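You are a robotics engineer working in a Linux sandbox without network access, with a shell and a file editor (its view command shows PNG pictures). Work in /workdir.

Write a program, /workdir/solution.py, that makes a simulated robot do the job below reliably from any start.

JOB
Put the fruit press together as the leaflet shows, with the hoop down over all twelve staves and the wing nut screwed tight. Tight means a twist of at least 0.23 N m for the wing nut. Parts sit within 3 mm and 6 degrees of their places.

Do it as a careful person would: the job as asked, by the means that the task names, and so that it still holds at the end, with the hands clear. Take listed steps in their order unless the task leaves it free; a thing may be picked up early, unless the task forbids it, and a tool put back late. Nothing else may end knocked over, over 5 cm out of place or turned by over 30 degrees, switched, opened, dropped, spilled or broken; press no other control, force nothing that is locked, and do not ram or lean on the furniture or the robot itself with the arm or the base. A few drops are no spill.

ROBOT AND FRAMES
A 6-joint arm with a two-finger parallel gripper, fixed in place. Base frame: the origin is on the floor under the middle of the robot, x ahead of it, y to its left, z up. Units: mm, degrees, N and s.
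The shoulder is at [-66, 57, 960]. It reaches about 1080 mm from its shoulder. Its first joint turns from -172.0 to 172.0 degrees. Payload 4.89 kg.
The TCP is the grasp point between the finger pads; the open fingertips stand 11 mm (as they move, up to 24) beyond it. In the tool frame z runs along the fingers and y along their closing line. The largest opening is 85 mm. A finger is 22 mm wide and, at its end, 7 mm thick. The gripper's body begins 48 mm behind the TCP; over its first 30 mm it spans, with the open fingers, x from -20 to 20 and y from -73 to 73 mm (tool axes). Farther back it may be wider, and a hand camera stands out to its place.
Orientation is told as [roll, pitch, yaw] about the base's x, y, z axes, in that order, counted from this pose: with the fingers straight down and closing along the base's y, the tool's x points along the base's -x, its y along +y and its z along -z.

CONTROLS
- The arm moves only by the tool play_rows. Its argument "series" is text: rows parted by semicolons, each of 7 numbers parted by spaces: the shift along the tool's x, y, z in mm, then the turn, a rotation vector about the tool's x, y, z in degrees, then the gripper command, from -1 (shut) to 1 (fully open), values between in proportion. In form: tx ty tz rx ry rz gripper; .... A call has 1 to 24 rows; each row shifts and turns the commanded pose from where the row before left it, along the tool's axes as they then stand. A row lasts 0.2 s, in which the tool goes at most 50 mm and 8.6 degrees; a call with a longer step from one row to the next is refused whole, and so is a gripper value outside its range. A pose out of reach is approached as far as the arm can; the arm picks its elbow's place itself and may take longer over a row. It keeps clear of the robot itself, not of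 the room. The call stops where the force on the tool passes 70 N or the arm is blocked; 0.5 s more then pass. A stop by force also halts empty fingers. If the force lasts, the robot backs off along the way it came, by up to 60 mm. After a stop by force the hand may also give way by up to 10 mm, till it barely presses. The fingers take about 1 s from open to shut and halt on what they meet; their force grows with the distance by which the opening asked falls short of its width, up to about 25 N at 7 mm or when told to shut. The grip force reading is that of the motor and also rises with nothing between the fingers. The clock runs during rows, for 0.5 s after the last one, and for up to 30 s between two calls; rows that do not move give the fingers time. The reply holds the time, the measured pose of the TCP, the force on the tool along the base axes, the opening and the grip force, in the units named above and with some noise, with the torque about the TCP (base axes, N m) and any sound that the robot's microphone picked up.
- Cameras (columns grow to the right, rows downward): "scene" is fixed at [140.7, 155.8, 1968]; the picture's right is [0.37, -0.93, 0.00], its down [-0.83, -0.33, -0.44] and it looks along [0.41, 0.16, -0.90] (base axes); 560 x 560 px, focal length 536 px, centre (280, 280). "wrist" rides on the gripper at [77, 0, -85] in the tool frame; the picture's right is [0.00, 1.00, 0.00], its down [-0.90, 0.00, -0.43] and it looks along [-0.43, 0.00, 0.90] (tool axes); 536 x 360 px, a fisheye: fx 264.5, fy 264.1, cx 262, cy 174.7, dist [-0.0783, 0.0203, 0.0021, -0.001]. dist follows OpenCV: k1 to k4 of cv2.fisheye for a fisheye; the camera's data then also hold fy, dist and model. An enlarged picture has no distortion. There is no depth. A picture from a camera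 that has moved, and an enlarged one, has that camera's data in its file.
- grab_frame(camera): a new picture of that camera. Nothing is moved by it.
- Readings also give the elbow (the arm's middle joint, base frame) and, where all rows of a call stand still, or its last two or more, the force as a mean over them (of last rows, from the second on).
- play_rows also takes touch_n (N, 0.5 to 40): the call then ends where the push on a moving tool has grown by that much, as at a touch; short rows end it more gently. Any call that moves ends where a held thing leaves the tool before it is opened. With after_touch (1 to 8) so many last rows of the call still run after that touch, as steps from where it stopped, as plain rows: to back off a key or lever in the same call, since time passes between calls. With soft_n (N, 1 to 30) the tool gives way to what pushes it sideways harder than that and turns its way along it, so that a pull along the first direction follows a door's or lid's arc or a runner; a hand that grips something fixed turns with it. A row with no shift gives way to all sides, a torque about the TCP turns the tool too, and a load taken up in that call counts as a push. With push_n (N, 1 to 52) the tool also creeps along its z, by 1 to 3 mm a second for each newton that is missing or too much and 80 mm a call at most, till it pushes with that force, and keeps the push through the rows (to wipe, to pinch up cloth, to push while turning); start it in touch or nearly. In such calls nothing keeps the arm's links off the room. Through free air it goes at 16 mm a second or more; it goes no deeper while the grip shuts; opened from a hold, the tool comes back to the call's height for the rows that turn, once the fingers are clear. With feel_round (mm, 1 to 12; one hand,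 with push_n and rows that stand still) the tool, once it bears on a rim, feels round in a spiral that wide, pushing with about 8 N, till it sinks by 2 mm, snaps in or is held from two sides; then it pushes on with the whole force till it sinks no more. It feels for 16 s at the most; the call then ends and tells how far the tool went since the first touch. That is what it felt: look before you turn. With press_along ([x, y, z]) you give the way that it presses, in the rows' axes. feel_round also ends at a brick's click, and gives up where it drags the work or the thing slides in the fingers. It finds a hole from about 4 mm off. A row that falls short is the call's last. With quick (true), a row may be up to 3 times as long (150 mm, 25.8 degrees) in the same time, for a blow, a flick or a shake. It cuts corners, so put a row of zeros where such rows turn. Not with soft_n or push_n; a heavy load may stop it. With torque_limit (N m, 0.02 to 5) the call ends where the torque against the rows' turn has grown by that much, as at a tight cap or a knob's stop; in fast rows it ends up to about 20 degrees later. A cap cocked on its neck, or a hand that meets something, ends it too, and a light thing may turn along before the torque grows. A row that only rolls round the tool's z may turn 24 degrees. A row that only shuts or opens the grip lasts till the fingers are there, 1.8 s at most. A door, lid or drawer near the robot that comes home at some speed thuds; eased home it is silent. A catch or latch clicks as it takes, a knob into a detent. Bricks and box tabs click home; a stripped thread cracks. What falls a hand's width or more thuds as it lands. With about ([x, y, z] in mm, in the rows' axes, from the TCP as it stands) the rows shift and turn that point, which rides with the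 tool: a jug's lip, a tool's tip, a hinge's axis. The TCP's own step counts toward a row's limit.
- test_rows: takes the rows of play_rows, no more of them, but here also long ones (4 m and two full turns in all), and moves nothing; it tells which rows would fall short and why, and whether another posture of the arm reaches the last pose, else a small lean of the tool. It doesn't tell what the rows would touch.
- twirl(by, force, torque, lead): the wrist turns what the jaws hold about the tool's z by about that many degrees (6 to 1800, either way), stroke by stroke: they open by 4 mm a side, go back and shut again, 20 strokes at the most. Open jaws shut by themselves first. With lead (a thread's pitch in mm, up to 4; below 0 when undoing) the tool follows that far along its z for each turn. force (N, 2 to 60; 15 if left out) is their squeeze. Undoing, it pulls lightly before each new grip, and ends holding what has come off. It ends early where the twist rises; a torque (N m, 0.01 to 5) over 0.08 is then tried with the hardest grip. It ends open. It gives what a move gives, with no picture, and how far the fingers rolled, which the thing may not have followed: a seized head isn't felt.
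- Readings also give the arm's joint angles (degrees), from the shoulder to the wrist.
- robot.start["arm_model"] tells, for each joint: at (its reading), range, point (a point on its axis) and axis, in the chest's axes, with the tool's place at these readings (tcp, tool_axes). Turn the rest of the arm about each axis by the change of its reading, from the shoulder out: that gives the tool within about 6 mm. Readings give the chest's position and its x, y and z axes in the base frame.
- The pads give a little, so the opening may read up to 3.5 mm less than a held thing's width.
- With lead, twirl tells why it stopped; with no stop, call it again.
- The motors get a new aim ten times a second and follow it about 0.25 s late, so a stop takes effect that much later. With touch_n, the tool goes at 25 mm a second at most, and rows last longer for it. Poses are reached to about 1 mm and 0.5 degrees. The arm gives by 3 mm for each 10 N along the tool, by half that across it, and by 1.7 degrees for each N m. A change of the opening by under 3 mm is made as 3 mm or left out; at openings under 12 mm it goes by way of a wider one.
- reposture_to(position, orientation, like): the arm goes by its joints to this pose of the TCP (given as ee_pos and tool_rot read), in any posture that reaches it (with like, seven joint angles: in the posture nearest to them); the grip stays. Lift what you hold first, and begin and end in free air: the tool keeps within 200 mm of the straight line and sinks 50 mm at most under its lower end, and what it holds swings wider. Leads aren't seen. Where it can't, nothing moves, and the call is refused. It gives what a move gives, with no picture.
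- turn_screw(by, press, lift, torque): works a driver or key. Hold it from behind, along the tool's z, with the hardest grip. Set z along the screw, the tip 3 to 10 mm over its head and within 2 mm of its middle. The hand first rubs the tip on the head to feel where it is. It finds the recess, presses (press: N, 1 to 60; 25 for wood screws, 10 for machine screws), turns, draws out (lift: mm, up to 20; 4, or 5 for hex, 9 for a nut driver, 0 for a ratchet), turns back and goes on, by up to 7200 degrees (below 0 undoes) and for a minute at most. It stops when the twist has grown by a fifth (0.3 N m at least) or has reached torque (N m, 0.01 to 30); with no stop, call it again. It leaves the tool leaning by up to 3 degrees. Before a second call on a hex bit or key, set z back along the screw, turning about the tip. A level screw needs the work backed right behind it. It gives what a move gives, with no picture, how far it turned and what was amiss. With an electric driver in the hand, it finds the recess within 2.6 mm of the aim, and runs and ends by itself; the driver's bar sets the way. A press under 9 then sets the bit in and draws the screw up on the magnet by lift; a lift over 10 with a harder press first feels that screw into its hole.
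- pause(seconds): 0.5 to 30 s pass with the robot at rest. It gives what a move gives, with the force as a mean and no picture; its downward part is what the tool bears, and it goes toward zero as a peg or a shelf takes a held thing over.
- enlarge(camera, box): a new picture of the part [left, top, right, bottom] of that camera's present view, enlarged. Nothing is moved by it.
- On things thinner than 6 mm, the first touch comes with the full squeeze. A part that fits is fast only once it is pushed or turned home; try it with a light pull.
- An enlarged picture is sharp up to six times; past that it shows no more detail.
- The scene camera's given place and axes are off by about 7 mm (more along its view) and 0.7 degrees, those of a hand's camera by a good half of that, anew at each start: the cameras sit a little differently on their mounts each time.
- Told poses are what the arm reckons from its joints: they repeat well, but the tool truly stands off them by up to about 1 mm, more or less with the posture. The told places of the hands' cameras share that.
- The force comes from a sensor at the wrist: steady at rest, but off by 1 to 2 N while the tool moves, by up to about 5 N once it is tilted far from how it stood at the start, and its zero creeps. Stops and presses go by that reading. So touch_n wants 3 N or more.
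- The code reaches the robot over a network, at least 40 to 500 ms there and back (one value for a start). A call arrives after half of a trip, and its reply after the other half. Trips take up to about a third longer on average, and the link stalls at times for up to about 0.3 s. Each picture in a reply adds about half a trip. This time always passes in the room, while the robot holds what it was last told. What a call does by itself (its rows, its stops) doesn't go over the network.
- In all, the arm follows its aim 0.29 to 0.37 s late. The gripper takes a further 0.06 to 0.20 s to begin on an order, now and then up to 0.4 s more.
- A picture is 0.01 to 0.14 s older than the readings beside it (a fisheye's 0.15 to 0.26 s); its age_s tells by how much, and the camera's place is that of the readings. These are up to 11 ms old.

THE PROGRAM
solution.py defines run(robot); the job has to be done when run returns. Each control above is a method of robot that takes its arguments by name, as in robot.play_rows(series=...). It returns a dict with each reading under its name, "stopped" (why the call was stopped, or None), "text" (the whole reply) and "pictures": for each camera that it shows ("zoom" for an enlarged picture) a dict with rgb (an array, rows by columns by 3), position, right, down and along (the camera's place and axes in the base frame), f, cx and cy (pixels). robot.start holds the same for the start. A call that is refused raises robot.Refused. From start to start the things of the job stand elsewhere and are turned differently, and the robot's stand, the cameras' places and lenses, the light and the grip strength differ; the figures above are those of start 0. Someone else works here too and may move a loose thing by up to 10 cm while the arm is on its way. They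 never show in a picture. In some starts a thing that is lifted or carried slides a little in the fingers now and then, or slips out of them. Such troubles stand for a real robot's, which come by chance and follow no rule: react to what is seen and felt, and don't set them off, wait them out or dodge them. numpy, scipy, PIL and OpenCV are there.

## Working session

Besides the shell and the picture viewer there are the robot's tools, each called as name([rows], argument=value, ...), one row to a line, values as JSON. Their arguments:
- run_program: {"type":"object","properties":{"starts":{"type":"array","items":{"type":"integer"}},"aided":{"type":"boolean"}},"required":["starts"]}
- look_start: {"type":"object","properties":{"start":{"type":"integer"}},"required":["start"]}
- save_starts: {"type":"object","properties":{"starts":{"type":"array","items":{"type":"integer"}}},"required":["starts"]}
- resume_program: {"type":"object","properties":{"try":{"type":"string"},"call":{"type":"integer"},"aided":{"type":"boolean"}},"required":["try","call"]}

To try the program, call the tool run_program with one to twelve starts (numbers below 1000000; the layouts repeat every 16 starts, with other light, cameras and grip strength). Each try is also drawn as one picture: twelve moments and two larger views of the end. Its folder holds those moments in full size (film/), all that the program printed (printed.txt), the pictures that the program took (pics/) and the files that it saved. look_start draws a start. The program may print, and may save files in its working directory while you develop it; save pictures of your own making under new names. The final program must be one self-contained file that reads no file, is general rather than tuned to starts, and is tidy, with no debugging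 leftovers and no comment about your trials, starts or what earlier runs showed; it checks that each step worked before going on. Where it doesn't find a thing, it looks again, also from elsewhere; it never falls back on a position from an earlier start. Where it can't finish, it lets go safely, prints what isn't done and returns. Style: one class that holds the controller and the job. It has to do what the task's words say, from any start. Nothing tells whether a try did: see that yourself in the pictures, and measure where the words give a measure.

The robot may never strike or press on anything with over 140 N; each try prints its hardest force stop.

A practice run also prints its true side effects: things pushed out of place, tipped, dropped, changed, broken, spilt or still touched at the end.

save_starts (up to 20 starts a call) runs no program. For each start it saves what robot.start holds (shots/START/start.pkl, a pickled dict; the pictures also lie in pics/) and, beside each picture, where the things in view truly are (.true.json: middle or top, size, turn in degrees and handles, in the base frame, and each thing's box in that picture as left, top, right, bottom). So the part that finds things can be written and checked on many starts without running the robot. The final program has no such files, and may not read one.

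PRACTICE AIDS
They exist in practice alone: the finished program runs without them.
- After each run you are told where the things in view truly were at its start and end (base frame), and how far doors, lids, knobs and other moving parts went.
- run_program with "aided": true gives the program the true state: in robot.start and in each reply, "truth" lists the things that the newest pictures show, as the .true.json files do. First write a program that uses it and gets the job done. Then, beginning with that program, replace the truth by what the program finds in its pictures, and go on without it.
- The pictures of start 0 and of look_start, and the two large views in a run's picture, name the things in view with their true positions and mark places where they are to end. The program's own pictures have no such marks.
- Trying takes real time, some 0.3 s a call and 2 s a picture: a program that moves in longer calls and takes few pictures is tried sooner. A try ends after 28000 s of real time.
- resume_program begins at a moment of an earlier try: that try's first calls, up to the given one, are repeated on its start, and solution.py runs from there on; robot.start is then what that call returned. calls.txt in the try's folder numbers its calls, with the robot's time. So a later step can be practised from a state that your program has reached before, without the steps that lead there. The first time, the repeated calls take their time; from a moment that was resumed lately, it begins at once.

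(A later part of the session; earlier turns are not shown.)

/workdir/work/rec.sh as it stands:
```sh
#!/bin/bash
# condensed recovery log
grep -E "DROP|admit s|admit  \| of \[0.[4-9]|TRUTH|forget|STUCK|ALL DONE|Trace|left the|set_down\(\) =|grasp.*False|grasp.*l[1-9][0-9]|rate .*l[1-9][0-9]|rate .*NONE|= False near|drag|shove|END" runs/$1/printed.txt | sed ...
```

```bash
cd /workdir && for s in 204 206 211 215; do echo == $s; work/rec.sh 024_start$s; done
```

```text
== 204
#43 rate strainer<421.1,53.1,909.4 y-0.0 l0.0>s0.60 n13 cost 7 w24 o44 <413.7,60.5,940.5 y-45.0 l40.0> room 23.1 0.5s
#64 rate ram<439.5,-127.1,909.4 y-0.0 l0.0>s0.64 n40 cost 3 w42 o62 <433.6,-125.5,999.2 y-15.0 l30.0> room 102.4 0.2s
#85 rate stave<463.7,500.0,899.5 y91.7 l0.0>s0.55 n2 cost 31 w10 o28 <463.9,494.7,1006.3 y91.7 l25.0> room 9.6 0.0s
#106 rate stave<522.2,498.6,909.4 y90.3 l0.0>s0.58 n2 cost 16 w10 o28 <522.2,493.3,1016.2 y90.3 l25.0> room 14.5 0.0s
#133 rate stave<462.9,557.1,899.5 y91.4 l0.0>s0.51 n2 cost 29 w10 o28 <463.1,551.8,1006.3 y91.4 l25.0> room 10.3 0.0s
#154 rate stave<583.8,500.4,899.5 y91.0 l0.0>s0.59 n2 cost 6 w10 o28 <583.9,495.0,1006.3 y91.0 l25.0> room 29.7 0.0s
#164 DROP stave 4 13 14 <591.2,249.5,1247.1 y87.2 l24.5> thud
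admit stave<690.6,282.5,904.0 y-143.3 l89.5>s0.57 | of [0.57, 0.39, 0.36, 0.32, 0.32, 0.31]
TRUTH [('stave', [688.0, 333.0, 905.0], 90)]
#186 rate stave<690.6,282.5,904.0 y-143.3 l89.5>s0.57 n40 cost 1196 w26 o40 <683.4,373.8,926.8 y-85.4 l14.5> room -44.7 0.7s
#193 grasp(stave<690.6,282.6,903.8 y176.7 l89.6>s0.57,ns) = False w39.5
#193 rate stave<690.6,282.6,903.8 y176.7 l89.6>s0.57 n40 cost 1250 w26 o40 <683.7,378.7,926.8 y94.1 l29.6> room -46.4 0.7s
#200 grasp(stave<690.6,282.5,903.9 y157.5 l89.6>s0.57,ns) = False w39.5
#200 rate stave<690.6,282.5,903.9 y157.5 l89.6>s0.57 n40 cost 1306 w26 o40 <683.0,381.8,925.4 y94.3 l44.6> room -47.7 0.6s
#206 grasp(stave<690.5,282.3,904.2 y-124.5 l89.7>s0.57,ns) = False w39.5
#209 rate stave<520.8,555.4,909.4 y90.4 l0.0>s0.62 n2 cost 14 w10 o28 <520.8,550.1,1016.2 y90.4 l25.0> room 15.2 0.0s
#236 rate stave<460.5,612.2,909.4 y90.4 l0.0>s0.55 n2 cost 14 w10 o28 <460.5,606.8,1016.2 y90.4 l25.0> room 15.3 0.0s
#258 rate stave<580.4,556.0,909.4 y90.9 l0.0>s0.52 n1 cost 6 w10 o28 <580.5,550.6,1016.2 y90.9 l25.0> room 30.1 0.0s
#286 rate stave<522.0,615.3,899.5 y92.7 l0.0>s0.63 n1 cost 28 w10 o28 <522.3,610.0,1006.3 y92.7 l25.0> room 10.8 0.0s
#295 DROP stave 7 4 18 <529.6,560.4,1245.3 y75.8 l22.5> thud
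forget washer<404.2,447.2,909.4 y-0.0 l0.0>s0.71 stave<583.1,612.9,908.8 y89.9 l0.0>s0.56 stave<643.2,613.0,908.7 y89.7 l0.0>s0.53
admit stave<580.1,612.9,907.9 y-89.5 l0.1>s0.48 stave<634.6,479.6,912.5 y-89.5 l89.7>s0.44 | of [0.48, 0.44, 0.42, 0.39, 0.38, 0.38]
TRUTH [('stave', [688.0, 333.0, 905.0], 90)]
#317 rate stave<634.6,479.6,912.5 y-89.5 l89.7>s0.44 NONE
#317 rate stave<580.1,612.9,907.9 y-89.5 l0.1>s0.48 n1 cost 6 w10 o28 <580.2,607.7,1014.8 y90.5 l24.9> room 61.1 0.0s
#335 rate stave<690.5,282.3,904.2 y-124.5 l89.7>s0.57 n40 cost 1364 w26 o40 <687.7,320.3,926.4 y94.4 l15.3> room -51.4 0.7s
#341 grasp(stave<690.4,282.2,903.7 y115.6 l89.6>s0.57,ns) = False w39.5
#341 rate stave<690.4,282.2,903.7 y115.6 l89.6>s0.57 n40 cost 1415 w26 o40 <682.8,383.1,921.8 y94.1 l59.6> room -50.3 0.7s
#347 grasp(stave<690.4,282.2,903.7 y114.7 l89.6>s0.57,ns) = False w39.5
#347 rate stave<690.4,282.2,903.7 y114.7 l89.6>s0.57 n40 cost 1469 w26 o40 <687.5,315.4,926.2 y94.2 l30.5> room -52.4 0.7s
#354 grasp(stave<690.4,282.2,903.7 y112.7 l89.7>s0.57,ns) = False w39.5
#354 rate stave<634.6,479.6,912.5 y-89.5 l89.7>s0.44 NONE
#354 rate stave<690.4,282.2,903.7 y112.7 l89.7>s0.57 n40 cost 1541 w26 o40 <687.8,312.2,924.6 y94.1 l45.3> room -59.2 0.7s
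#360 grasp(stave<690.4,282.2,903.4 y138.0 l89.5>s0.57,ns) = False w39.5
#360 rate stave<690.4,282.2,903.4 y138.0 l89.5>s0.57 n40 cost 1596 w26 o40 <683.6,373.6,926.3 y-85.9 l14.5> room -44.8 0.7s
#367 grasp(stave<690.4,282.2,903.4 y136.8 l89.5>s0.57,ns) = False w39.5
#367 rate stave<690.4,282.2,903.4 y136.8 l89.5>s0.57 n40 cost 1649 w26 o40 <683.3,378.3,926.5 y94.1 l29.5> room -46.0 0.8s
#374 grasp(stave<690.4,282.3,903.4 y127.4 l89.5>s0.57,ns) = False w39.5
#374 rate stave<634.6,479.6,912.5 y-89.5 l89.7>s0.44 NONE
STUCK the stave 8 could not be taken up
END real 858.906325340271 sim 768.2 calls 375 pics 90 min j1 -48.7
== 206
#43 rate strainer<397.5,-24.8,909.6 y-0.0 l0.0>s0.57 n12 cost 7 w24 o44 <390.1,-32.2,940.6 y45.0 l40.0> room 23.1 0.1s
#64 rate ram<429.1,-204.5,909.6 y-0.0 l0.0>s0.69 n40 cost 3 w42 o62 <423.2,-202.9,999.5 y-15.0 l30.0> room 75.5 0.3s
#85 rate stave<403.8,437.2,909.5 y91.2 l0.0>s0.61 n2 cost 19 w10 o28 <404.0,431.8,1016.3 y91.2 l25.0> room 13.5 0.0s
#95 DROP stave 1 14 22 <493.1,204.8,1244.4 y17.9 l21.0> thud
admit stave<352.6,128.6,901.7 y-70.9 l47.1>s0.55 | of [0.55, 0.41, 0.39, 0.35, 0.35, 0.35]
TRUTH [('stave', [389.0, 142.0, 938.0], 133)]
#117 rate stave<352.6,128.6,901.7 y-70.9 l47.1>s0.55 n24 cost 8 w26 o40 <390.6,142.9,967.8 y19.7 l2.2> room 15.5 0.5s
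#124 grasp(stave<352.3,128.7,901.6 y-70.2 l47.2>s0.55,ns) = True w25.9
#130 set_down() = stave<428.5,-205.4,910.8 y-90.1 l0.0>s1.00
#133 rate stave<430.6,-205.2,909.5 y-89.6 l0.0>s1.00 n2 cost 7 w10 o28 <430.6,-199.8,1016.3 y-89.6 l25.0> room 84.9 0.0s
#154 rate stave<463.8,438.1,909.4 y91.8 l0.0>s0.58 n2 cost 20 w10 o28 <464.0,432.7,1016.3 y91.8 l25.0> room 13.3 0.0s
#193 rate stave<402.1,494.1,909.5 y91.2 l0.0>s0.65 n2 cost 18 w10 o28 <402.2,488.7,1016.3 y91.2 l25.0> room 14.0 0.0s
#203 DROP stave 3 10 18 <529.8,260.4,1250.3 y65.9 l25.6> thud
admit  | of [0.54, 0.39, 0.39, 0.33, 0.31, 0.3]
TRUTH [('stave', [587.0, 248.0, 905.0], 90), ]
#228 rate stave<462.8,496.6,899.5 y92.2 l0.0>s0.58 n2 cost 29 w10 o28 <463.0,491.2,1006.3 y92.2 l25.0> room 10.4 0.0s
#249 rate stave<523.1,439.3,909.4 y91.4 l0.0>s0.64 n2 cost 18 w10 o28 <523.2,434.0,1016.3 y91.4 l25.0> room 14.1 0.0s
#259 DROP stave 4 9 15 <569.0,227.6,1247.6 y85.2 l24.9> thud
admit stave<625.6,225.1,957.6 y-91.6 l80.7>s0.57 | of [0.72, 0.57, 0.36, 0.32, 0.31, 0.3]
TRUTH [('stave', [587.0, 248.0, 905.0], 90), ('stave', [584.0, 194.0, 967.0], 81)]
#281 rate stave<625.6,225.1,957.6 y-91.6 l80.7>s0.57 n38 cost 57 w26 o40 <577.1,185.6,989.9 y35.4 l9.1> room -0.2 0.8s
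#288 grasp(stave<625.7,225.2,957.7 y-90.8 l80.6>s0.57,ns) = True w25.9
#294 set_down() = stave<429.2,-204.7,912.6 y-119.6 l0.0>s1.00
#297 rate stave<427.7,-201.9,909.4 y-121.0 l0.0>s1.00 n2 cost 7 w10 o28 <424.9,-206.5,1016.3 y59.0 l25.0> room 90.2 0.0s
#324 rate stave<399.9,551.3,909.5 y91.1 l0.0>s0.62 n2 cost 15 w10 o28 <400.0,545.9,1016.3 y91.1 l25.0> room 14.8 0.0s
#346 rate stave<520.8,496.3,909.4 y91.2 l0.0>s0.57 n2 cost 14 w10 o28 <520.9,490.9,1016.3 y91.2 l25.0> room 15.2 0.0s
#355 DROP stave 6 1 24 <519.6,492.7,1204.7 y92.2 l24.6> thud
forget stave<584.1,440.7,909.2 y90.8 l0.0>s0.62 stave<521.8,553.4,909.2 y90.7 l0.0>s0.58 stave<581.7,554.5,909.0 y90.5 l0.0>s0.57 stave<583.0,497.7,909.0 y91.2 l0.0>s0.54 stave<461.7,552.3,9
admit stave<580.0,554.2,908.1 y-88.9 l0.2>s0.53 stave<522.4,504.1,922.6 y89.7 l82.0>s0.53 stave<583.2,526.9,897.0 y91.3 l86.3>s0.44 | of [0.53, 0.53, 0.44, 0.42, 0.38, 0.37]
TRUTH [('stave', [587.0, 248.0, 905.0], 90), ('stave', [502.0, 630.0, 911.0], 96), ('stave', [521.0, 556.0, 931.0], 81)]
#377 rate stave<522.4,504.1,922.6 y89.7 l82.0>s0.53 n28 cost 5 w10 o24 <519.8,595.6,966.5 y89.7 l22.3> room 21.3 0.6s
#384 grasp(stave<522.3,504.4,922.6 y89.9 l81.8>s0.53,ns) = True w10.1
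#391 set_down() = stave<429.5,-204.2,910.3 y30.1 l0.0>s1.00
#395 rate stave<428.0,-202.5,909.4 y30.7 l0.0>s1.00 n2 cost 6 w10 o28 <423.4,-205.2,1016.3 y30.7 l25.0> room 96.6 0.0s
#413 rate stave<583.2,526.9,897.0 y91.3 l86.3>s0.44 n32 cost 1075 w10 o24 <565.3,437.0,928.7 y91.3 l33.6> room -4.5 0.7s
remeasure stave <583.2,526.9,897.0 y91.3 l86.3> -> <582.2,527.7,898.4 y91.3 l87.9> = False near 0.12 view100
forget stave<582.2,527.7,898.4 y91.3 l87.9>s0.44
admit stave<488.3,681.8,903.4 y-140.2 l83.7>s0.50 stave<395.2,462.8,905.0 y91.2 l89.8>s0.43 stave<576.9,424.2,910.4 y91.0 l87.6>s0.42 | of [0.5, 0.43, 0.42, 0.38, 0.38, 0.35]
TRUTH [('stave', [587.0, 248.0, 905.0], 90), ('stave', [502.0, 630.0, 911.0], 96)]
#429 rate stave<395.2,462.8,905.0 y91.2 l89.8>s0.43 n28 cost 1073 w10 o24 <403.5,559.6,934.3 y91.2 l35.0> room -4.0 0.7s
#435 grasp(stave<394.7,462.7,904.6 y90.8 l89.0>s0.43,ns) = False w24.1
#435 rate stave<394.7,462.7,904.6 y90.8 l89.0>s0.43 n28 cost 1123 w10 o24 <404.4,495.5,934.1 y90.8 l35.8> room -4.1 0.6s
remeasure stave <394.7,462.7,904.6 y90.8 l89.0> -> <395.7,462.7,907.0 y91.0 l89.0> = False near 0.20 view106
forget stave<395.7,462.7,907.0 y91.0 l89.0>s0.43
admit stave<521.3,525.7,912.4 y90.6 l89.6>s0.43 | of [0.43, 0.37, 0.36, 0.3, 0.3, 0.29]
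TRUTH [('stave', [587.0, 248.0, 905.0], 90), ('stave', [502.0, 630.0, 911.0], 96)]
#451 rate stave<576.9,424.2,910.4 y91.0 l87.6>s0.42 n40 cost 76 w10 o17 <564.2,460.6,941.3 y91.0 l27.4> room -0.3 0.9s
remeasure stave <576.9,424.2,910.4 y91.0 l87.6> -> <577.4,424.7,909.1 y91.0 l87.2> = False near 0.22 view111
forget stave<577.4,424.7,909.1 y91.0 l87.2>s0.42
forget stave<521.3,525.7,912.4 y90.6 l89.6>s0.43
admit stave<514.9,523.1,909.7 y91.2 l89.1>s0.42 | of [0.48, 0.42, 0.39, 0.36, 0.35, 0.33]
TRUTH [('stave', [587.0, 248.0, 905.0], 90), ('stave', [502.0, 630.0, 911.0], 96)]
#467 rate stave<514.9,523.1,909.7 y91.2 l89.1>s0.42 n36 cost 63 w10 o24 <508.9,426.6,940.9 y91.2 l32.2> room -0.9 0.9s
remeasure stave <514.9,523.1,909.7 y91.2 l89.1> -> <514.8,523.1,909.8 y91.6 l88.9> = False near 0.19 view116
forget stave<514.8,523.1,909.8 y91.6 l88.9>s0.42
admit  | of [0.42, 0.41, 0.38, 0.37, 0.36, 0.36]
TRUTH [('stave', [587.0, 248.0, 905.0], 90), ('stave', [502.0, 630.0, 911.0], 96)]
#483 rate stave<580.0,554.2,908.1 y-88.9 l0.2>s0.53 n1 cost 6 w10 o28 <580.2,549.2,1014.9 y91.1 l24.8> room 51.0 0.0s
remeasure stave <580.0,554.2,908.1 y-88.9 l0.2> -> <580.0,554.2,908.1 y-88.9 l0.2> = False near 0.25 view121
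forget stave<580.0,554.2,908.1 y-88.9 l0.2>s0.53
admit stave<580.7,554.2,908.0 y-88.6 l0.3>s0.62 stave<394.9,526.7,904.2 y-89.3 l89.2>s0.49 | of [0.62, 0.54, 0.49, 0.45, 0.41, 0.37]
TRUTH [('stave', [587.0, 248.0, 905.0], 90), ('stave', [502.0, 630.0, 911.0], 96)]
#499 rate stave<394.9,526.7,904.2 y-89.3 l89.2>s0.49 n36 cost 1073 w10 o24 <404.7,460.3,934.4 y90.7 l21.7> room -4.4 0.7s
remeasure stave <394.9,526.7,904.2 y-89.3 l89.2> -> <395.0,526.4,904.3 y-89.4 l89.3> = False near 0.30 view126
forget stave<395.0,526.4,904.3 y-89.4 l89.3>s0.49
admit stave<523.0,428.3,902.7 y-89.2 l89.9>s0.55 | of [0.55, 0.37, 0.37, 0.36, 0.35, 0.31]
TRUTH [('stave', [587.0, 248.0, 905.0], 90), ('stave', [502.0, 630.0, 911.0], 96)]
#515 rate stave<523.0,428.3,902.7 y-89.2 l89.9>s0.55 NONE
#515 rate stave<580.7,554.2,908.0 y-88.6 l0.3>s0.62 n1 cost 6 w10 o28 <580.4,549.1,1014.9 y91.4 l24.9> room 50.9 0.0s
#533 rate stave<488.3,681.8,903.4 y-140.2 l83.7>s0.50 n26 cost 9 w26 o40 <490.0,671.2,926.7 y-74.8 l21.4> room 21.2 0.4s
#541 grasp(stave<488.1,681.3,903.8 y-159.8 l83.5>s0.50,ns) = True w25.9
#548 set_down() = stave<430.2,-205.2,910.9 y-119.8 l0.0>s1.00
#551 rate stave<430.4,-208.1,909.5 y-119.9 l0.0>s1.00 n2 cost 7 w10 o28 <427.8,-212.8,1016.3 y60.1 l25.0> room 90.8 0.0s
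#560 DROP stave 8 2 21 <427.8,-212.4,1242.8 y58.9 l24.6> thud
admit stave<312.8,-166.1,914.4 y-25.3 l89.9>s0.64 | of [0.64, 0.35, 0.34, 0.33, 0.32, 0.32]
TRUTH [('stave', [587.0, 248.0, 905.0], 90), ('stave', [363.0, -181.0, 915.0], 90)]
#582 rate stave<312.8,-166.1,914.4 y-25.3 l89.9>s0.64 n22 cost 2 w26 o40 <349.2,-177.4,936.5 y-16.8 l15.1> room 69.7 0.3s
#589 grasp(stave<312.6,-166.2,914.2 y173.5 l89.7>s0.64,ns) = True w25.9
#595 set_down() = stave<429.1,-203.7,911.1 y-120.1 l0.0>s1.00
#598 rate stave<429.6,-202.7,909.5 y-121.5 l0.0>s1.00 n2 cost 7 w10 o28 <426.8,-207.3,1016.3 y58.5 l25.0> room 89.4 0.0s
#616 rate stave<523.0,428.3,902.7 y-89.2 l89.9>s0.55 NONE
STUCK the stave 9 could not be taken up
END real 1300.1231808662415 sim 1229.3 calls 617 pics 151 min j1 -85.1
== 211
#42 rate strainer<343.4,161.8,909.0 y-0.0 l0.0>s0.63 n12 cost 8 w24 o44 <336.0,169.3,940.0 y-45.0 l40.0> room 23.1 0.1s
#68 rate ram<338.5,-25.1,908.9 y-0.0 l0.0>s0.71 n27 cost 3 w42 o62 <332.3,-25.1,998.8 y-0.0 l30.0> room 104.2 0.3s
#89 rate stave<366.0,597.4,909.2 y90.1 l0.0>s0.64 n2 cost 19 w10 o28 <366.0,592.0,1016.1 y90.1 l25.0> room 13.4 0.0s
#110 rate stave<426.0,597.4,909.2 y90.2 l0.0>s0.53 n2 cost 19 w10 o28 <426.1,592.1,1016.1 y90.2 l25.0> room 13.4 0.0s
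#131 rate stave<365.8,654.1,909.2 y90.2 l0.0>s0.61 n2 cost 18 w10 o28 <365.8,648.8,1016.1 y90.2 l25.0> room 13.8 0.0s
#152 rate stave<485.9,597.1,909.2 y90.2 l0.0>s0.63 n2 cost 20 w10 o28 <485.9,591.7,1016.0 y90.2 l25.0> room 13.3 0.0s
#161 DROP stave 4 6 14 <520.0,477.6,1247.2 y90.7 l24.2> thud
admit stave<559.3,342.3,955.0 y120.0 l86.4>s0.69 | of [0.69, 0.45, 0.44, 0.4, 0.4, 0.39]
TRUTH [('stave', [532.0, 388.0, 959.0], 94)]
#183 rate stave<559.3,342.3,955.0 y120.0 l86.4>s0.69 n44 cost 47 w10 o24 <514.3,420.1,991.2 y-60.0 l11.4> room 4.6 0.9s
#191 grasp(stave<559.3,342.3,955.0 y120.0 l86.4>s0.69,ns) = True w10.0
#198 set_down() = stave<337.5,-26.2,910.8 y180.0 l0.0>s1.00
#201 rate stave<338.7,-26.7,909.2 y-179.3 l0.0>s1.00 n2 cost 3 w10 o28 <333.3,-26.7,1016.1 y0.7 l25.0> room 117.3 0.0s
#222 rate stave<425.8,654.1,909.2 y90.3 l0.0>s0.60 n1 cost 19 w10 o28 <425.9,648.7,1016.0 y90.3 l25.0> room 13.5 0.0s
#244 rate stave<545.7,597.1,909.2 y90.2 l0.0>s0.58 n1 cost 6 w10 o28 <545.7,591.7,1016.0 y90.2 l25.0> room 31.2 0.0s
#254 DROP stave 6 11 24 <519.4,501.9,1243.5 y29.6 l11.9> thud
admit stave<499.6,464.1,903.7 y150.4 l89.7>s0.58 | of [0.58, 0.42, 0.35, 0.34, 0.34, 0.34]
TRUTH [('stave', [447.0, 465.0, 905.0], 90)]
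#276 rate stave<499.6,464.1,903.7 y150.4 l89.7>s0.58 n40 cost 1072 w26 o40 <400.0,465.2,924.9 y-0.5 l44.7> room -3.7 0.7s
#283 grasp(stave<499.9,464.1,903.5 y144.2 l89.3>s0.58,ns) = False w39.6
#283 rate stave<499.9,464.1,903.5 y144.2 l89.3>s0.58 n40 cost 1123 w26 o40 <403.6,465.4,926.9 y-0.5 l29.4> room -4.6 0.8s
#289 grasp(stave<499.9,464.1,904.1 y166.8 l89.7>s0.58,ns) = False w39.6
#289 rate stave<499.9,464.1,904.1 y166.8 l89.7>s0.58 n40 cost 186 w26 o33 <398.7,465.4,923.1 y179.5 l59.7> room -1.0 0.7s
#297 grasp(stave<500.4,464.1,904.4 y-172.4 l89.9>s0.58,ns) = True w26.0
#304 set_down() = stave<344.2,162.1,909.9 y-60.0 l0.0>s1.00
#307 rate stave<343.6,162.3,909.3 y-60.6 l0.0>s1.00 n2 cost 7 w10 o28 <341.0,167.0,1016.1 y-60.6 l25.0> room 91.4 0.0s
#328 rate stave<365.9,711.4,909.2 y90.2 l0.0>s0.51 n1 cost 19 w10 o28 <365.9,706.0,1016.1 y90.2 l25.0> room 13.4 0.0s
#367 rate stave<485.6,654.2,909.2 y90.5 l0.0>s0.62 n1 cost 18 w10 o28 <485.7,648.9,1016.1 y90.5 l25.0> room 13.7 0.0s
#377 DROP stave 8 12 15 <433.2,399.8,1246.4 y30.4 l24.7> thud
admit stave<269.6,422.8,902.7 y-20.7 l89.2>s0.69 | of [0.69, 0.49, 0.39, 0.37, 0.36, 0.35]
TRUTH [('stave', [321.0, 429.0, 905.0], 90), ]
#399 rate stave<269.6,422.8,902.7 y-20.7 l89.2>s0.69 n36 cost 4 w26 o40 <307.3,426.1,925.3 y6.1 l15.9> room 25.6 0.6s
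#407 grasp(stave<269.9,422.7,903.3 y-8.4 l89.6>s0.69,ns) = True w26.0
#414 set_down() = stave<338.6,-25.1,909.6 y-120.1 l0.0>s1.00
#417 rate stave<340.6,-26.2,909.2 y-118.3 l0.0>s1.00 n2 cost 6 w10 o28 <338.0,-30.9,1016.1 y61.7 l25.0> room 110.4 0.0s
#438 rate stave<425.6,711.2,909.2 y90.4 l0.0>s0.64 n1 cost 19 w10 o28 <425.6,705.9,1016.0 y90.4 l25.0> room 13.4 0.0s
#459 rate stave<545.7,654.1,909.2 y90.5 l0.0>s0.56 n1 cost 6 w10 o28 <545.8,648.7,1016.1 y90.5 l25.0> room 30.8 0.0s
< truncated lines 165-170 >
...s) = True w26.0
#527 set_down() = stave<337.0,-24.7,910.7 y89.8 l0.0>s1.00
#530 rate stave<337.9,-24.0,909.2 y89.9 l0.0>s1.00 n2 cost 8 w10 o28 <337.9,-18.7,1016.0 y-90.1 l25.0> room 107.3 0.0s
#551 rate stave<545.8,710.9,909.2 y90.2 l0.0>s0.55 n1 cost 6 w10 o28 <545.8,705.6,1016.0 y90.2 l25.0> room 51.4 0.0s
#561 DROP stave 12 15 26 <492.6,442.3,1266.9 y11.3 l15.7> thud
admit stave<477.9,476.6,912.2 y-163.1 l89.8>s0.54 | of [0.54, 0.39, 0.37, 0.35, 0.32, 0.3]
TRUTH [('stave', [426.0, 462.0, 913.0], 90)]
#583 rate stave<477.9,476.6,912.2 y-163.1 l89.8>s0.54 n28 cost 75 w10 o17 <390.1,449.8,944.0 y16.9 l14.8> room -0.9 0.5s
#591 grasp(stave<478.0,476.6,912.2 y-163.2 l89.9>s0.54,ns) = True w10.0
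#598 set_down() = stave<336.3,-25.7,909.8 y179.8 l0.0>s1.00
#601 rate stave<338.6,-25.1,909.2 y179.7 l0.0>s1.00 n2 cost 3 w10 o28 <333.2,-25.1,1016.1 y-0.3 l25.0> room 116.8 0.0s
ALL DONE
END real 1307.7049221992493 sim 1266.4 calls 620 pics 141 min j1 -67.9
== 215
#43 rate strainer<314.4,-25.2,907.8 y-0.0 l0.0>s0.54 n6 cost 29 w24 o44 <323.5,-20.0,938.9 y-150.0 l40.0> room 12.8 0.5s
#67 rate ram<314.9,-166.9,907.8 y-0.0 l0.0>s0.60 n14 cost 7 w42 o62 <314.9,-160.7,997.7 y-90.0 l30.0> room 64.9 0.3s
#89 rate stave<315.1,446.8,907.7 y89.9 l0.0>s0.43 n2 cost 20 w10 o28 <315.1,441.4,1014.5 y89.9 l25.0> room 13.2 0.0s
#99 DROP stave 1 15 18 <430.1,119.0,1245.8 y3.1 l24.0> thud
admit stave<580.1,-7.1,924.4 y-19.9 l30.5>s0.48 | of [0.48, 0.47, 0.4, 0.39, 0.38, 0.37]
TRUTH [('stave', [368.0, 81.0, 913.0], 90)]
#121 rate stave<580.1,-7.1,924.4 y-19.9 l30.5>s0.48 n64 cost 60 w26 o40 <621.6,-28.1,1011.9 y64.2 l53.4> room 1.1 1.4s
remeasure stave <580.1,-7.1,924.4 y-19.9 l30.5> -> <579.3,-6.6,924.8 y-20.0 l31.5> = False near 0.11 view32
forget stave<579.3,-6.6,924.8 y-20.0 l31.5>s0.48
admit stave<713.0,-4.7,1006.0 y-1.4 l28.5>s0.48 | of [0.48, 0.47, 0.44, 0.43, 0.4, 0.39]
TRUTH [('stave', [368.0, 81.0, 913.0], 90)]
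#137 rate stave<713.0,-4.7,1006.0 y-1.4 l28.5>s0.48 n80 cost 45 w26 o40 <676.2,-20.5,1073.2 y-91.1 l39.9> room 6.4 1.4s
#144 grasp(stave<712.7,-4.7,1005.4 y-1.5 l27.6>s0.48,ns) = False w40.0
#144 rate stave<712.7,-4.7,1005.4 y-1.5 l27.6>s0.48 n80 cost 96 w26 o40 <677.5,-23.8,1071.9 y-91.2 l50.6> room 6.5 1.4s
remeasure stave <712.7,-4.7,1005.4 y-1.5 l27.6> -> <712.3,-4.8,1005.0 y-1.5 l27.1> = False near 0.10 view38
forget stave<712.3,-4.8,1005.0 y-1.5 l27.1>s0.48
admit stave<571.2,-3.1,893.5 y178.5 l29.7>s0.47 | of [0.47, 0.46, 0.45, 0.41, 0.41, 0.4]
TRUTH [('stave', [368.0, 81.0, 913.0], 90)]
#159 rate stave<571.2,-3.1,893.5 y178.5 l29.7>s0.47 n80 cost 1101 w10 o24 <583.1,-1.7,973.1 y-1.5 l15.4> room -15.2 1.4s
#165 grasp(stave<571.4,-3.2,894.3 y178.4 l29.8>s0.47,ns) = False w24.0
#165 rate stave<571.4,-3.2,894.3 y178.4 l29.8>s0.47 n80 cost 1155 w10 o24 <587.3,-1.8,973.6 y-1.6 l1.3> room -16.9 1.5s
#171 grasp(stave<571.6,-3.2,894.6 y178.5 l29.9>s0.47,ns) = False w24.0
#171 rate stave<571.6,-3.2,894.6 y178.5 l29.9>s0.47 n80 cost 1209 w10 o24 <593.2,-1.5,993.8 y-1.5 l30.1> room -17.2 1.3s
#177 grasp(stave<571.8,-3.2,895.1 y178.5 l30.0>s0.47,ns) = False w24.0
#180 rate stave<374.3,446.9,907.7 y89.9 l0.0>s0.46 n2 cost 17 w10 o28 <374.3,441.5,1014.5 y89.9 l25.0> room 14.1 0.0s
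#207 rate stave<315.2,505.3,897.7 y90.4 l0.0>s0.47 n2 cost 27 w10 o28 <315.2,500.0,1004.6 y90.4 l25.0> room 10.7 0.0s
#216 DROP stave 2 4 18 <362.6,438.2,1243.8 y80.9 l25.0> thud
forget stave<375.5,503.6,907.7 y90.4 l0.0>s0.47
admit stave<188.4,398.1,893.9 y-85.0 l75.7>s0.57 | of [0.57, 0.38, 0.33, 0.31, 0.31, 0.29]
TRUTH [('stave', [232.0, 425.0, 909.0], 104), ('stave', [368.0, 81.0, 913.0], 90)]
#238 rate stave<188.4,398.1,893.9 y-85.0 l75.7>s0.57 n36 cost 4 w26 o40 <193.4,404.0,918.4 y28.8 l30.1> room 30.4 0.8s
#260 grasp(stave<188.2,397.9,893.7 y-85.8 l75.7>s0.57,ns) = True w26.0
#267 set_down() = stave<313.2,-24.2,910.5 y-119.8 l0.0>s1.00
#270 rate stave<314.9,-25.7,907.7 y-118.2 l0.0>s1.00 n1 cost 9 w10 o28 <317.5,-21.0,1014.6 y-118.2 l25.0> room 38.2 0.0s
#292 rate stave<434.4,446.8,907.7 y89.9 l0.0>s0.56 n2 cost 16 w10 o28 <434.4,441.5,1014.5 y89.9 l25.0> room 14.5 0.0s
#319 rate stave<314.6,561.0,907.7 y89.8 l0.0>s0.43 n2 cost 18 w10 o28 <314.5,555.6,1014.5 y89.8 l25.0> room 13.9 0.0s
#329 DROP stave 4 15 19 <490.1,178.8,1246.5 y93.7 l24.7> thud
admit stave<518.0,316.1,900.7 y91.6 l88.8>s0.55 stave<415.6,60.0,911.0 y157.3 l89.8>s0.49 | of [0.55, 0.49, 0.36, 0.35, 0.33, 0.31]
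TRUTH [('stave', [526.0, 266.0, 905.0], 90), ('stave', [368.0, 81.0, 913.0], 90)]
#351 rate stave<415.6,60.0,911.0 y157.3 l89.8>s0.49 n10 cost 1062 w10 o24 <331.3,96.4,941.8 y-22.7 l14.9> room -1.5 0.2s
#359 grasp(stave<415.2,60.1,911.2 y157.3 l89.7>s0.49,ns) = True w10.0
#366 set_down() = stave<315.5,-167.6,913.3 y179.9 l0.0>s1.00
#369 rate stave<315.7,-168.3,907.7 y179.5 l0.0>s1.00 NONE
#369 rate stave<518.0,316.1,900.7 y91.6 l88.8>s0.55 n40 cost 56 w26 o40 <516.3,307.7,922.9 y100.0 l32.1> room 1.9 0.9s
#376 grasp(stave<518.2,316.5,900.3 y91.8 l88.9>s0.55,ns) = True w26.4
#383 set_down() = stave<313.8,-24.9,892.5 y120.0 l0.0>s1.00
remeasure stave <313.8,-24.9,892.5 y120.0 l0.0> -> <309.7,-23.4,897.7 y118.1 l0.0> = False near 0.10 view87
forget stave<309.7,-23.4,897.7 y118.1 l0.0>s1.00
admit stave<354.0,-3.1,912.0 y-153.0 l89.8>s0.64 | of [0.64, 0.47, 0.41, 0.38, 0.37, 0.37]
TRUTH [('stave', [309.0, -29.0, 915.0], 90)]
#399 rate stave<354.0,-3.1,912.0 y-153.0 l89.8>s0.64 n18 cost 8 w26 o40 <346.1,-6.2,934.3 y30.8 l30.4> room 17.0 0.4s
#408 grasp(stave<353.9,-3.0,912.2 y-153.2 l89.7>s0.64,ns) = False w40.0
#408 rate stave<353.9,-3.0,912.2 y-153.2 l89.7>s0.64 n18 cost 60 w26 o40 <320.5,-21.2,934.4 y-149.2 l15.7> room 37.3 0.4s
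remeasure stave <353.9,-3.0,912.2 y-153.2 l89.7> -> <353.9,-3.0,912.3 y-151.9 l89.8> = False near 0.03 view93
forget stave<353.9,-3.0,912.3 y-151.9 l89.8>s0.64
admit stave<390.4,-56.1,912.3 y27.9 l89.9>s0.65 | of [0.65, 0.37, 0.36, 0.36, 0.36, 0.32]
TRUTH [('stave', [345.0, -80.0, 915.0], 90)]
#424 rate stave<390.4,-56.1,912.3 y27.9 l89.9>s0.65 n18 cost 32 w26 o40 <356.2,-73.0,934.4 y-150.7 l15.9> room 10.8 0.3s
#433 grasp(stave<390.3,-56.1,912.3 y26.3 l89.7>s0.65,ns) = True w26.4
#440 set_down() = stave<314.3,-24.5,908.9 y60.2 l0.0>s1.00
#443 rate stave<316.0,-26.3,907.7 y63.0 l0.0>s1.00 n1 cost 9 w10 o28 <318.4,-21.5,1014.6 y-117.0 l25.0> room 38.3 0.0s
#495 rate stave<315.7,-168.2,907.7 y179.5 l0.0>s1.00 NONE
#498 rate stave<315.7,-168.2,907.7 y179.2 l0.0>s1.00 NONE
#502 rate stave<494.0,446.6,907.7 y89.8 l0.0>s0.61 n2 cost 6 w10 o28 <493.9,441.2,1014.5 y89.8 l25.0> room 31.5 0.0s
#541 rate stave<435.4,504.6,897.7 y91.0 l0.0>s0.53 n2 cost 30 w10 o28 <435.5,499.3,1004.6 y91.0 l25.0> room 9.9 0.0s
#550 DROP stave 6 1 21 <434.0,498.6,1205.4 y89.9 l25.1> thud
forget stave<435.1,560.7,907.7 y88.7 l0.0>s0.54
admit stave<460.5,595.8,921.4 y-90.4 l89.9>s0.53 stave<411.3,687.3,910.2 y-73.5 l83.4>s0.50 | of [0.53, 0.5, 0.36, 0.35, 0.34, 0.32]
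TRUTH [('stave', [426.0, 639.0, 919.0], 97), ('stave', [460.0, 545.0, 923.0], 90)]
#572 rate stave<460.5,595.8,921.4 y-90.4 l89.9>s0.53 n36 cost 61 w10 o24 <458.7,587.7,952.1 y89.6 l30.3> room -0.3 0.5s
#579 grasp(stave<460.6,595.9,921.3 y-90.4 l89.9>s0.53,ns) = True w10.0
#586 set_down() = stave<313.3,-25.0,908.9 y-149.9 l0.0>s1.00
#590 rate stave<314.7,-25.2,907.7 y-150.9 l0.0>s1.00 n1 cost 11 w10 o28 <319.4,-22.6,1014.6 y-150.9 l25.0> room 60.3 0.0s
#627 rate stave<411.3,687.3,910.2 y-73.5 l83.4>s0.50 n30 cost 9 w10 o24 <422.0,654.7,944.9 y-73.5 l21.6> room 34.0 0.5s
#635 grasp(stave<411.1,687.3,910.6 y-73.3 l83.6>s0.50,ns) = True w10.0
#642 set_down() = stave<313.2,-23.9,906.6 y149.9 l0.0>s1.00
#645 rate stave<316.0,-24.1,907.7 y151.5 l0.0>s1.00 NONE
#648 rate stave<316.2,-24.2,907.7 y151.7 l0.0>s1.00 NONE
#651 rate stave<316.4,-24.2,907.7 y152.6 l0.0>s1.00 NONE
#654 rate stave<495.3,504.5,897.7 y91.1 l0.0>s0.59 n2 cost 6 w10 o28 <495.4,499.2,1004.6 y91.1 l25.0> room 30.1 0.0s
#675 rate stave<494.7,562.0,897.7 y91.2 l0.0>s0.57 n2 cost 6 w10 o28 <494.8,556.7,1004.6 y91.2 l25.0> room 47.2 0.0s
#684 DROP stave 8 0 17 <495.6,555.4,1170.2 y89.7 l25.0> None
admit stave<496.9,539.1,930.0 y-124.0 l89.0>s0.65 | of [0.65, 0.42, 0.38, 0.35, 0.27, 0.27]
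TRUTH [('stave', [453.0, 511.0, 933.0], 90)]
#706 rate stave<496.9,539.1,930.0 y-124.0 l89.0>s0.65 n14 cost 46 w26 o40 <441.9,501.8,953.2 y33.3 l14.2> room 3.2 0.4s
#713 grasp(stave<496.9,539.1,930.3 y-139.0 l89.8>s0.65,ns) = True w26.0
#719 set_down() = stave<311.6,-24.3,948.6 y-120.3 l0.0>s1.00
remeasure stave <311.6,-24.3,948.6 y-120.3 l0.0> -> <311.4,-16.9,907.7 y-122.6 l0.0> = False near 0.09 view167
forget stave<311.4,-16.9,907.7 y-122.6 l0.0>s1.00
forget stave<316.4,-24.2,907.7 y152.6 l0.0>s1.00
admit  | of [0.41, 0.33, 0.33, 0.32, 0.32, 0.32]
TRUTH [('stave', [313.0, -26.0, 1067.0], 0)]
#738 rate stave<375.2,562.1,897.7 y91.5 l0.0>s0.37 n2 cost 5 w10 o28 <375.4,556.7,1004.6 y91.5 l25.0> room 52.7 0.0s
#756 rate stave<571.8,-3.2,895.1 y178.5 l30.0>s0.47 n80 cost 1240 w26 o40 <608.6,-23.4,960.4 y87.8 l51.0> room -27.7 1.6s
remeasure stave <571.8,-3.2,895.1 y178.5 l30.0> -> <571.6,-3.2,895.4 y178.6 l30.4> = False near 0.09 view177
forget stave<571.6,-3.2,895.4 y178.6 l30.4>s0.47
admit stave<605.0,-2.6,948.7 y-1.3 l29.3>s0.44 stave<713.2,-3.2,958.5 y-0.4 l23.4>s0.44 stave<591.2,-2.6,927.0 y179.2 l30.2>s0.43 | of [0.44, 0.44, 0.44, 0.43, 0.42, 0.4]
TRUTH [('stave', [313.0, -26.0, 1067.0], 0)]
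#772 rate stave<591.2,-2.6,927.0 y179.2 l30.2>s0.43 n54 cost 1109 w10 o24 <603.9,-1.3,1006.5 y-0.8 l14.8> room -17.8 1.8s
#778 grasp(stave<590.7,-2.6,926.5 y179.8 l30.6>s0.43,ns) = False w24.0
#778 rate stave<590.7,-2.6,926.5 y179.8 l30.6>s0.43 n46 cost 1161 w10 o24 <613.6,-1.0,1025.4 y-0.2 l29.4> room -18.2 1.8s
#784 grasp(stave<590.7,-2.7,926.2 y179.5 l30.8>s0.43,ns) = False w24.0
#784 rate stave<590.7,-2.7,926.2 y179.5 l30.8>s0.43 n46 cost 1225 w10 o24 <607.7,-1.5,1005.3 y-0.5 l1.2> room -23.7 1.8s
#790 grasp(stave<590.6,-2.8,925.8 y-179.9 l30.6>s0.43,ns) = False w24.0
#790 rate stave<605.0,-2.6,948.7 y-1.3 l29.3>s0.44 n26 cost 1113 w10 o24 <625.6,-0.5,1048.1 y-1.3 l30.7> room -18.6 1.9s
#796 grasp(stave<604.8,-2.4,949.2 y-0.7 l29.8>s0.44,ns) = False w24.0
#796 rate stave<604.8,-2.4,949.2 y-0.7 l29.8>s0.44 n26 cost 1167 w10 o24 <616.9,-1.1,1028.9 y-0.7 l15.2> room -20.4 1.8s
#802 grasp(stave<605.3,-2.6,950.2 y-1.1 l29.8>s0.44,ns) = False w24.0
#802 rate stave<605.3,-2.6,950.2 y-1.1 l29.8>s0.44 n26 cost 1239 w10 o24 <621.1,-1.1,1029.5 y-1.1 l1.3> room -28.3 2.1s
#808 grasp(stave<605.5,-2.6,950.3 y-1.1 l29.8>s0.44,ns) = False w24.0
#808 rate stave<713.2,-3.2,958.5 y-0.4 l23.4>s0.44 n80 cost 1069 w26 o40 <682.8,-19.3,1028.8 y90.0 l36.6> room -0.2 1.8s
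remeasure stave <713.2,-3.2,958.5 y-0.4 l23.4> -> <713.2,-3.2,958.6 y-0.1 l23.4> = False near 0.05 view188
forget stave<713.2,-3.2,958.6 y-0.1 l23.4>s0.44
forget stave<605.5,-2.6,950.3 y-1.1 l29.8>s0.44
admit stave<630.5,-2.9,990.7 y-1.8 l30.1>s0.47 stave<648.2,-2.5,1012.2 y178.4 l30.1>s0.44 | of [0.47, 0.44, 0.41, 0.36, 0.35, 0.35]
TRUTH [('stave', [313.0, -26.0, 1067.0], 0)]
#824 rate stave<630.5,-2.9,990.7 y-1.8 l30.1>s0.47 n16 cost 1147 w10 o24 <652.3,-0.2,1089.8 y-1.8 l30.1> room -29.9 1.4s
#830 grasp(stave<630.9,-2.8,991.2 y-1.6 l30.0>s0.47,ns) = False w24.0
#830 rate stave<630.9,-2.8,991.2 y-1.6 l30.0>s0.47 n16 cost 1201 w10 o24 <643.2,-0.6,1070.8 y-1.6 l15.2> room -31.7 1.5s
#836 grasp(stave<631.3,-2.9,992.1 y-1.9 l30.0>s0.47,ns) = False w24.0
#836 rate stave<631.3,-2.9,992.1 y-1.9 l30.0>s0.47 n16 cost 1261 w10 o24 <647.4,-0.7,1071.3 y-1.9 l2.0> room -35.6 1.4s
#842 grasp(stave<631.4,-2.9,992.1 y-2.0 l30.0>s0.47,ns) = False w24.0
#842 rate stave<648.2,-2.5,1012.2 y178.4 l30.1>s0.44 n14 cost 1164 w10 o24 <660.7,-0.3,1091.8 y-1.6 l15.1> room -36.2 1.2s
#848 grasp(stave<648.0,-1.7,1012.3 y178.2 l30.2>s0.44,ns) = False w24.0
#848 rate stave<648.0,-1.7,1012.3 y178.2 l30.2>s0.44 n14 cost 1215 w10 o24 <670.1,-0.3,1111.4 y-1.8 l29.9> room -36.0 1.1s
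#854 grasp(stave<647.9,-1.8,1012.2 y178.6 l30.2>s0.44,ns) = False w24.0
#854 rate stave<647.9,-1.8,1012.2 y178.6 l30.2>s0.44 n14 cost 1266 w10 o24 <676.8,-0.7,1113.1 y-1.4 l1.1> room -37.3 1.2s
#860 grasp(stave<648.2,-2.2,1012.2 y178.6 l30.0>s0.44,ns) = False w24.0
#860 rate stave<590.6,-2.8,925.8 y-179.9 l30.6>s0.43 n46 cost 1237 w26 o40 <628.7,-22.4,990.5 y89.5 l51.6> room -24.6 1.6s
remeasure stave <590.6,-2.8,925.8 y-179.9 l30.6> -> <591.5,-2.8,926.7 y179.5 l30.0> = False near 0.16 view199
forget stave<591.5,-2.8,926.7 y179.5 l30.0>s0.43
forget stave<631.4,-2.9,992.1 y-2.0 l30.0>s0.47 stave<648.2,-2.2,1012.2 y178.6 l30.0>s0.44
admit stave<607.0,-11.8,925.9 y177.7 l29.5>s0.44 stave<628.0,-11.2,962.8 y-3.1 l29.9>s0.43 | of [0.44, 0.43, 0.41, 0.4, 0.39, 0.36]
TRUTH [('stave', [313.0, -26.0, 1067.0], 0)]
#876 rate stave<607.0,-11.8,925.9 y177.7 l29.5>s0.44 n44 cost 1138 w10 o24 <618.6,-8.9,1005.6 y-2.3 l15.8> room -27.3 1.8s
#882 grasp(stave<606.4,-11.8,925.2 y177.9 l29.7>s0.44,ns) = False w24.0
#882 rate stave<606.4,-11.8,925.2 y177.9 l29.7>s0.44 n44 cost 1191 w10 o24 <627.8,-8.5,1024.4 y-2.1 l30.4> room -28.0 1.5s
#890 grasp(stave<606.7,-11.8,925.9 y178.1 l29.9>s0.44,ns) = False w24.0
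#890 rate stave<606.7,-11.8,925.9 y178.1 l29.9>s0.44 n36 cost 1197 w26 o40 <643.2,-31.2,991.5 y86.8 l50.1> room -14.5 1.5s
remeasure stave <606.7,-11.8,925.9 y178.1 l29.9> -> <607.1,-11.8,925.9 y178.0 l29.2> = False near 0.13 view206
forget stave<607.1,-11.8,925.9 y178.0 l29.2>s0.44
forget stave<628.0,-11.2,962.8 y-3.1 l29.9>s0.43
admit stave<600.5,-12.1,907.4 y-175.3 l33.6>s0.44 | of [0.44, 0.4, 0.39, 0.35, 0.34, 0.33]
TRUTH [('stave', [313.0, -26.0, 1067.0], 0)]
#906 rate stave<600.5,-12.1,907.4 y-175.3 l33.6>s0.44 n48 cost 1133 w10 o24 <611.9,-9.5,980.1 y-175.3 l41.4> room -21.3 1.6s
#913 grasp(stave<600.5,-12.0,907.4 y-174.7 l33.6>s0.44,ns) = False w24.0
#913 rate stave<600.5,-12.0,907.4 y-174.7 l33.6>s0.44 n48 cost 1190 w10 o24 <617.6,-9.0,986.1 y5.3 l11.4> room -28.2 1.7s
#922 grasp(stave<600.5,-12.2,907.2 y-175.5 l33.5>s0.44,ns) = False w24.0
#922 rate stave<600.5,-12.2,907.2 y-175.5 l33.5>s0.44 n48 cost 1246 w10 o24 <628.0,-7.5,1004.9 y4.5 l26.5> room -29.5 1.4s
remeasure stave <600.5,-12.2,907.2 y-175.5 l33.5> -> <600.5,-12.0,907.4 y-174.7 l33.6> = False near 0.03 view213
forget stave<600.5,-12.0,907.4 y-174.7 l33.6>s0.44
admit  | of [0.41, 0.4, 0.38, 0.37, 0.35, 0.35]
TRUTH [('stave', [313.0, -26.0, 1067.0], 0)]
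#940 rate stave<315.6,-168.5,907.7 y179.4 l0.0>s1.00 NONE
#943 rate stave<315.5,-168.4,907.7 y179.6 l0.0>s1.00 NONE
#946 rate stave<315.6,-168.4,907.7 y179.4 l0.0>s1.00 NONE
#949 rate stave<315.5,-168.4,907.7 y179.5 l0.0>s1.00 NONE
#952 rate stave<315.5,-168.4,907.7 y179.3 l0.0>s1.00 NONE
#955 rate stave<315.6,-168.4,907.7 y179.4 l0.0>s1.00 NONE
STUCK the stave 9 could not be taken up
Traceback (most recent call last):
END real 1843.3987612724304 sim 1909.3 calls 956 pics 224 min j1 -41.1
```

```bash
cd /workdir && grep -E "track_pan\(view|remeasure" runs/024_start204/printed.txt | sed -n 14,19p | cut -c1-150; grep -A4 "#399 rate" runs/024_start215/printed.txt | cut -c1-260; cd work; cat sv.py; python sv.py 024_start204 3 1 37 38 39 40 41 42
```

```text
      remeasure stave <462.9,557.1,899.5 y91.4 l0.0> -> <462.4,556.3,909.4 y90.9 l0.0> = True near 0.65 view36
    #144 track_pan(view38) = True  pan<529.6,257.6,899.5 y177.3 l0.0> s[0.74]
    #151 track_pan(view39) = True  pan<529.1,257.6,899.7 y177.3 l0.0> s[0.81]
      remeasure stave <583.8,500.4,899.5 y91.0 l0.0> -> <581.9,498.9,909.5 y91.0 l0.0> = True near 0.60 view41
    #167 track_pan(view42) = True  pan<529.1,257.8,899.6 y177.3 l0.0> s[0.81]
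    #170 track_pan(view43) = True  pan<529.5,257.7,899.9 y177.3 l0.0> s[0.75]
      #399 rate stave<354.0,-3.1,912.0 y-153.0 l89.8>s0.64 n18 cost 8 w26 o40 <346.1,-6.2,934.3 y30.8 l30.4> room 17.0 0.4s
      remeasure stave <354.0,-3.1,912.0 y-153.0 l89.8> -> <353.9,-3.0,912.2 y-153.2 l89.7> = True near 0.72 view92
        #404 t775 play{'touch_n': 5} n5 ok=False <346.1,-5.0,935.9 y30.7 l30.2> err[0.1 1.1 1.4][0.4 0.2 0.2] F[1.2 0.9 0.8] M[-0.10 0.14 0.00] w40.0
      #408 grasp(stave<353.9,-3.0,912.2 y-153.2 l89.7>s0.64,ns) = False w40.0
    #408 take(stave<353.9,-3.0,912.2 y-153.2 l89.7>s0.64,[ns,ns,ns,ns,ns,ns,..]) = False
"""sv.py RUN COLS SCALE idx... : pictures of a run with what the program believed next"""
from ov import *
L=load(sys.argv[1]); S=leaflet(); ims=[]
for a in sys.argv[4:]:
    i=int(a.rstrip('r')); l=L[i]; v=view(l); n=L[min(i+1,len(L)-1)]; items=[]
    if not a.endswith('r'):
        items=list(n['loose'])
        if n['pan'] is not None: items+=[('pan',n['pan'])]
        if l['held'] and n['held']: items+=[(n['held'][0],l['tool']@n['held'][1])]
    im=overlay(v,items,float(sys.argv[3])); cv2.putText(im,f"{i} #{l['call']}",(5,18),0,.6,(0,0,255),2); ims.append(im)
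mont(ims,'/workdir/work/v.png',int(sys.argv[2]))
```

View /workdir/work/v.png

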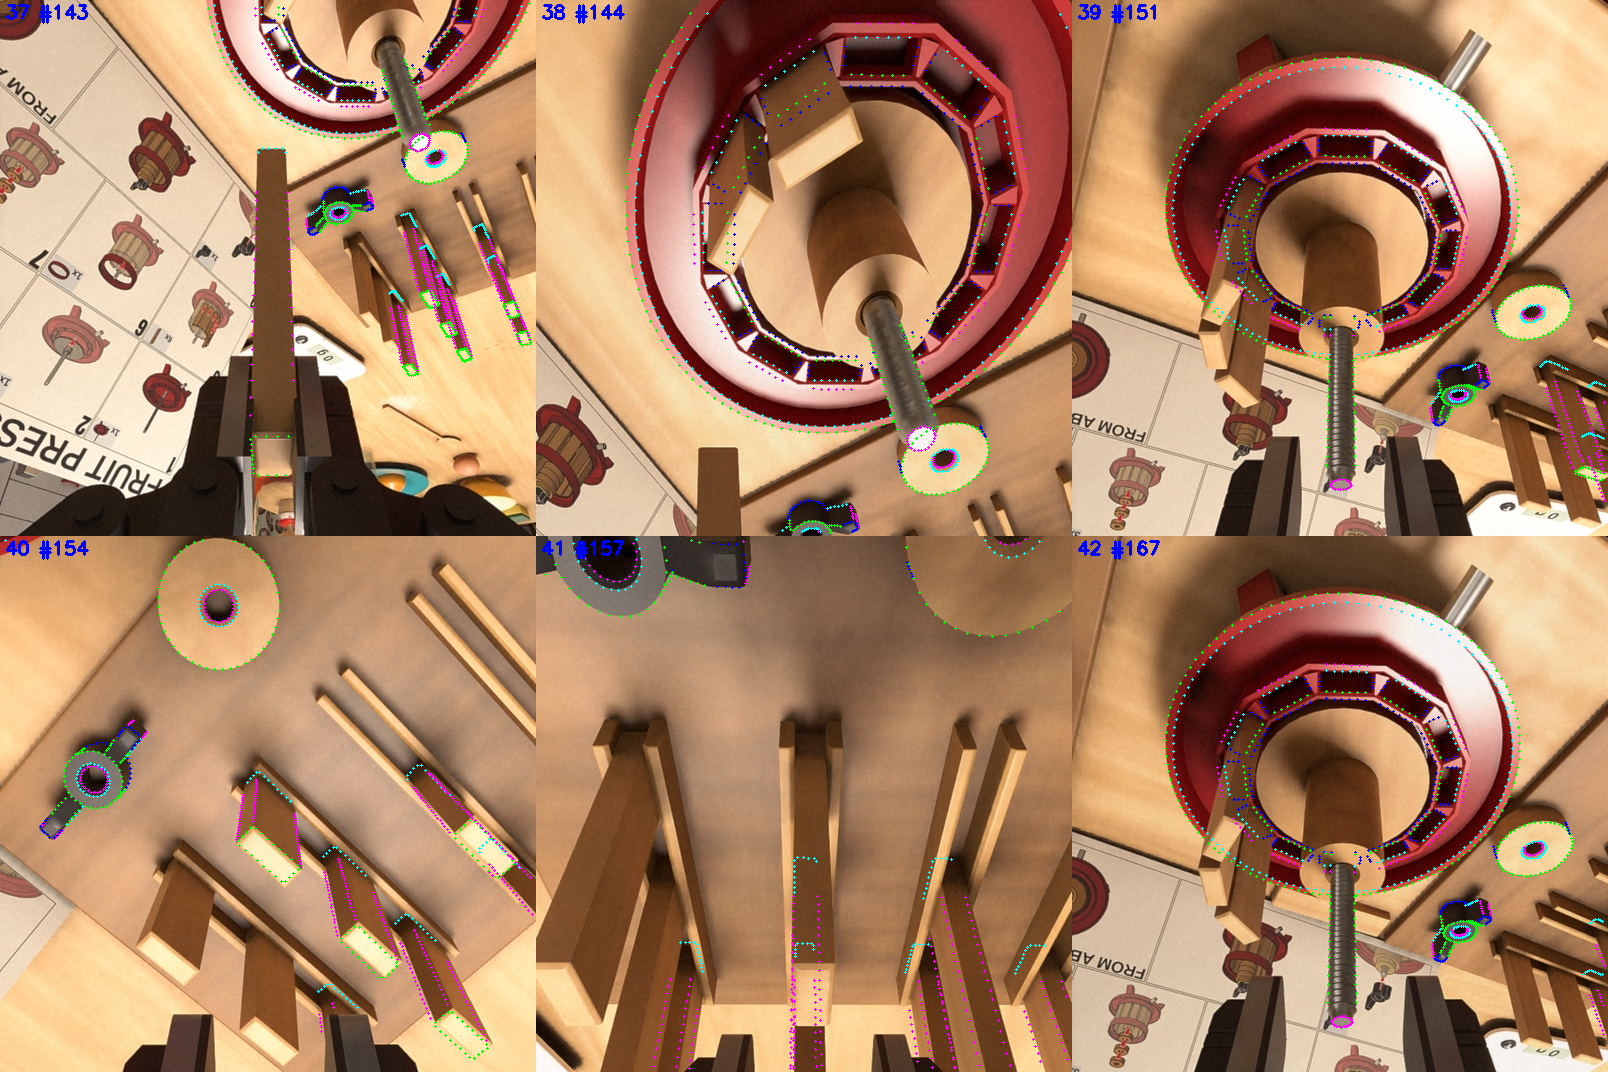

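```bash
cd /workdir/work; python sv.py 024_start204 3 1 45r 46r 47r 48r 49r 50r
```

```text
(no output)
```

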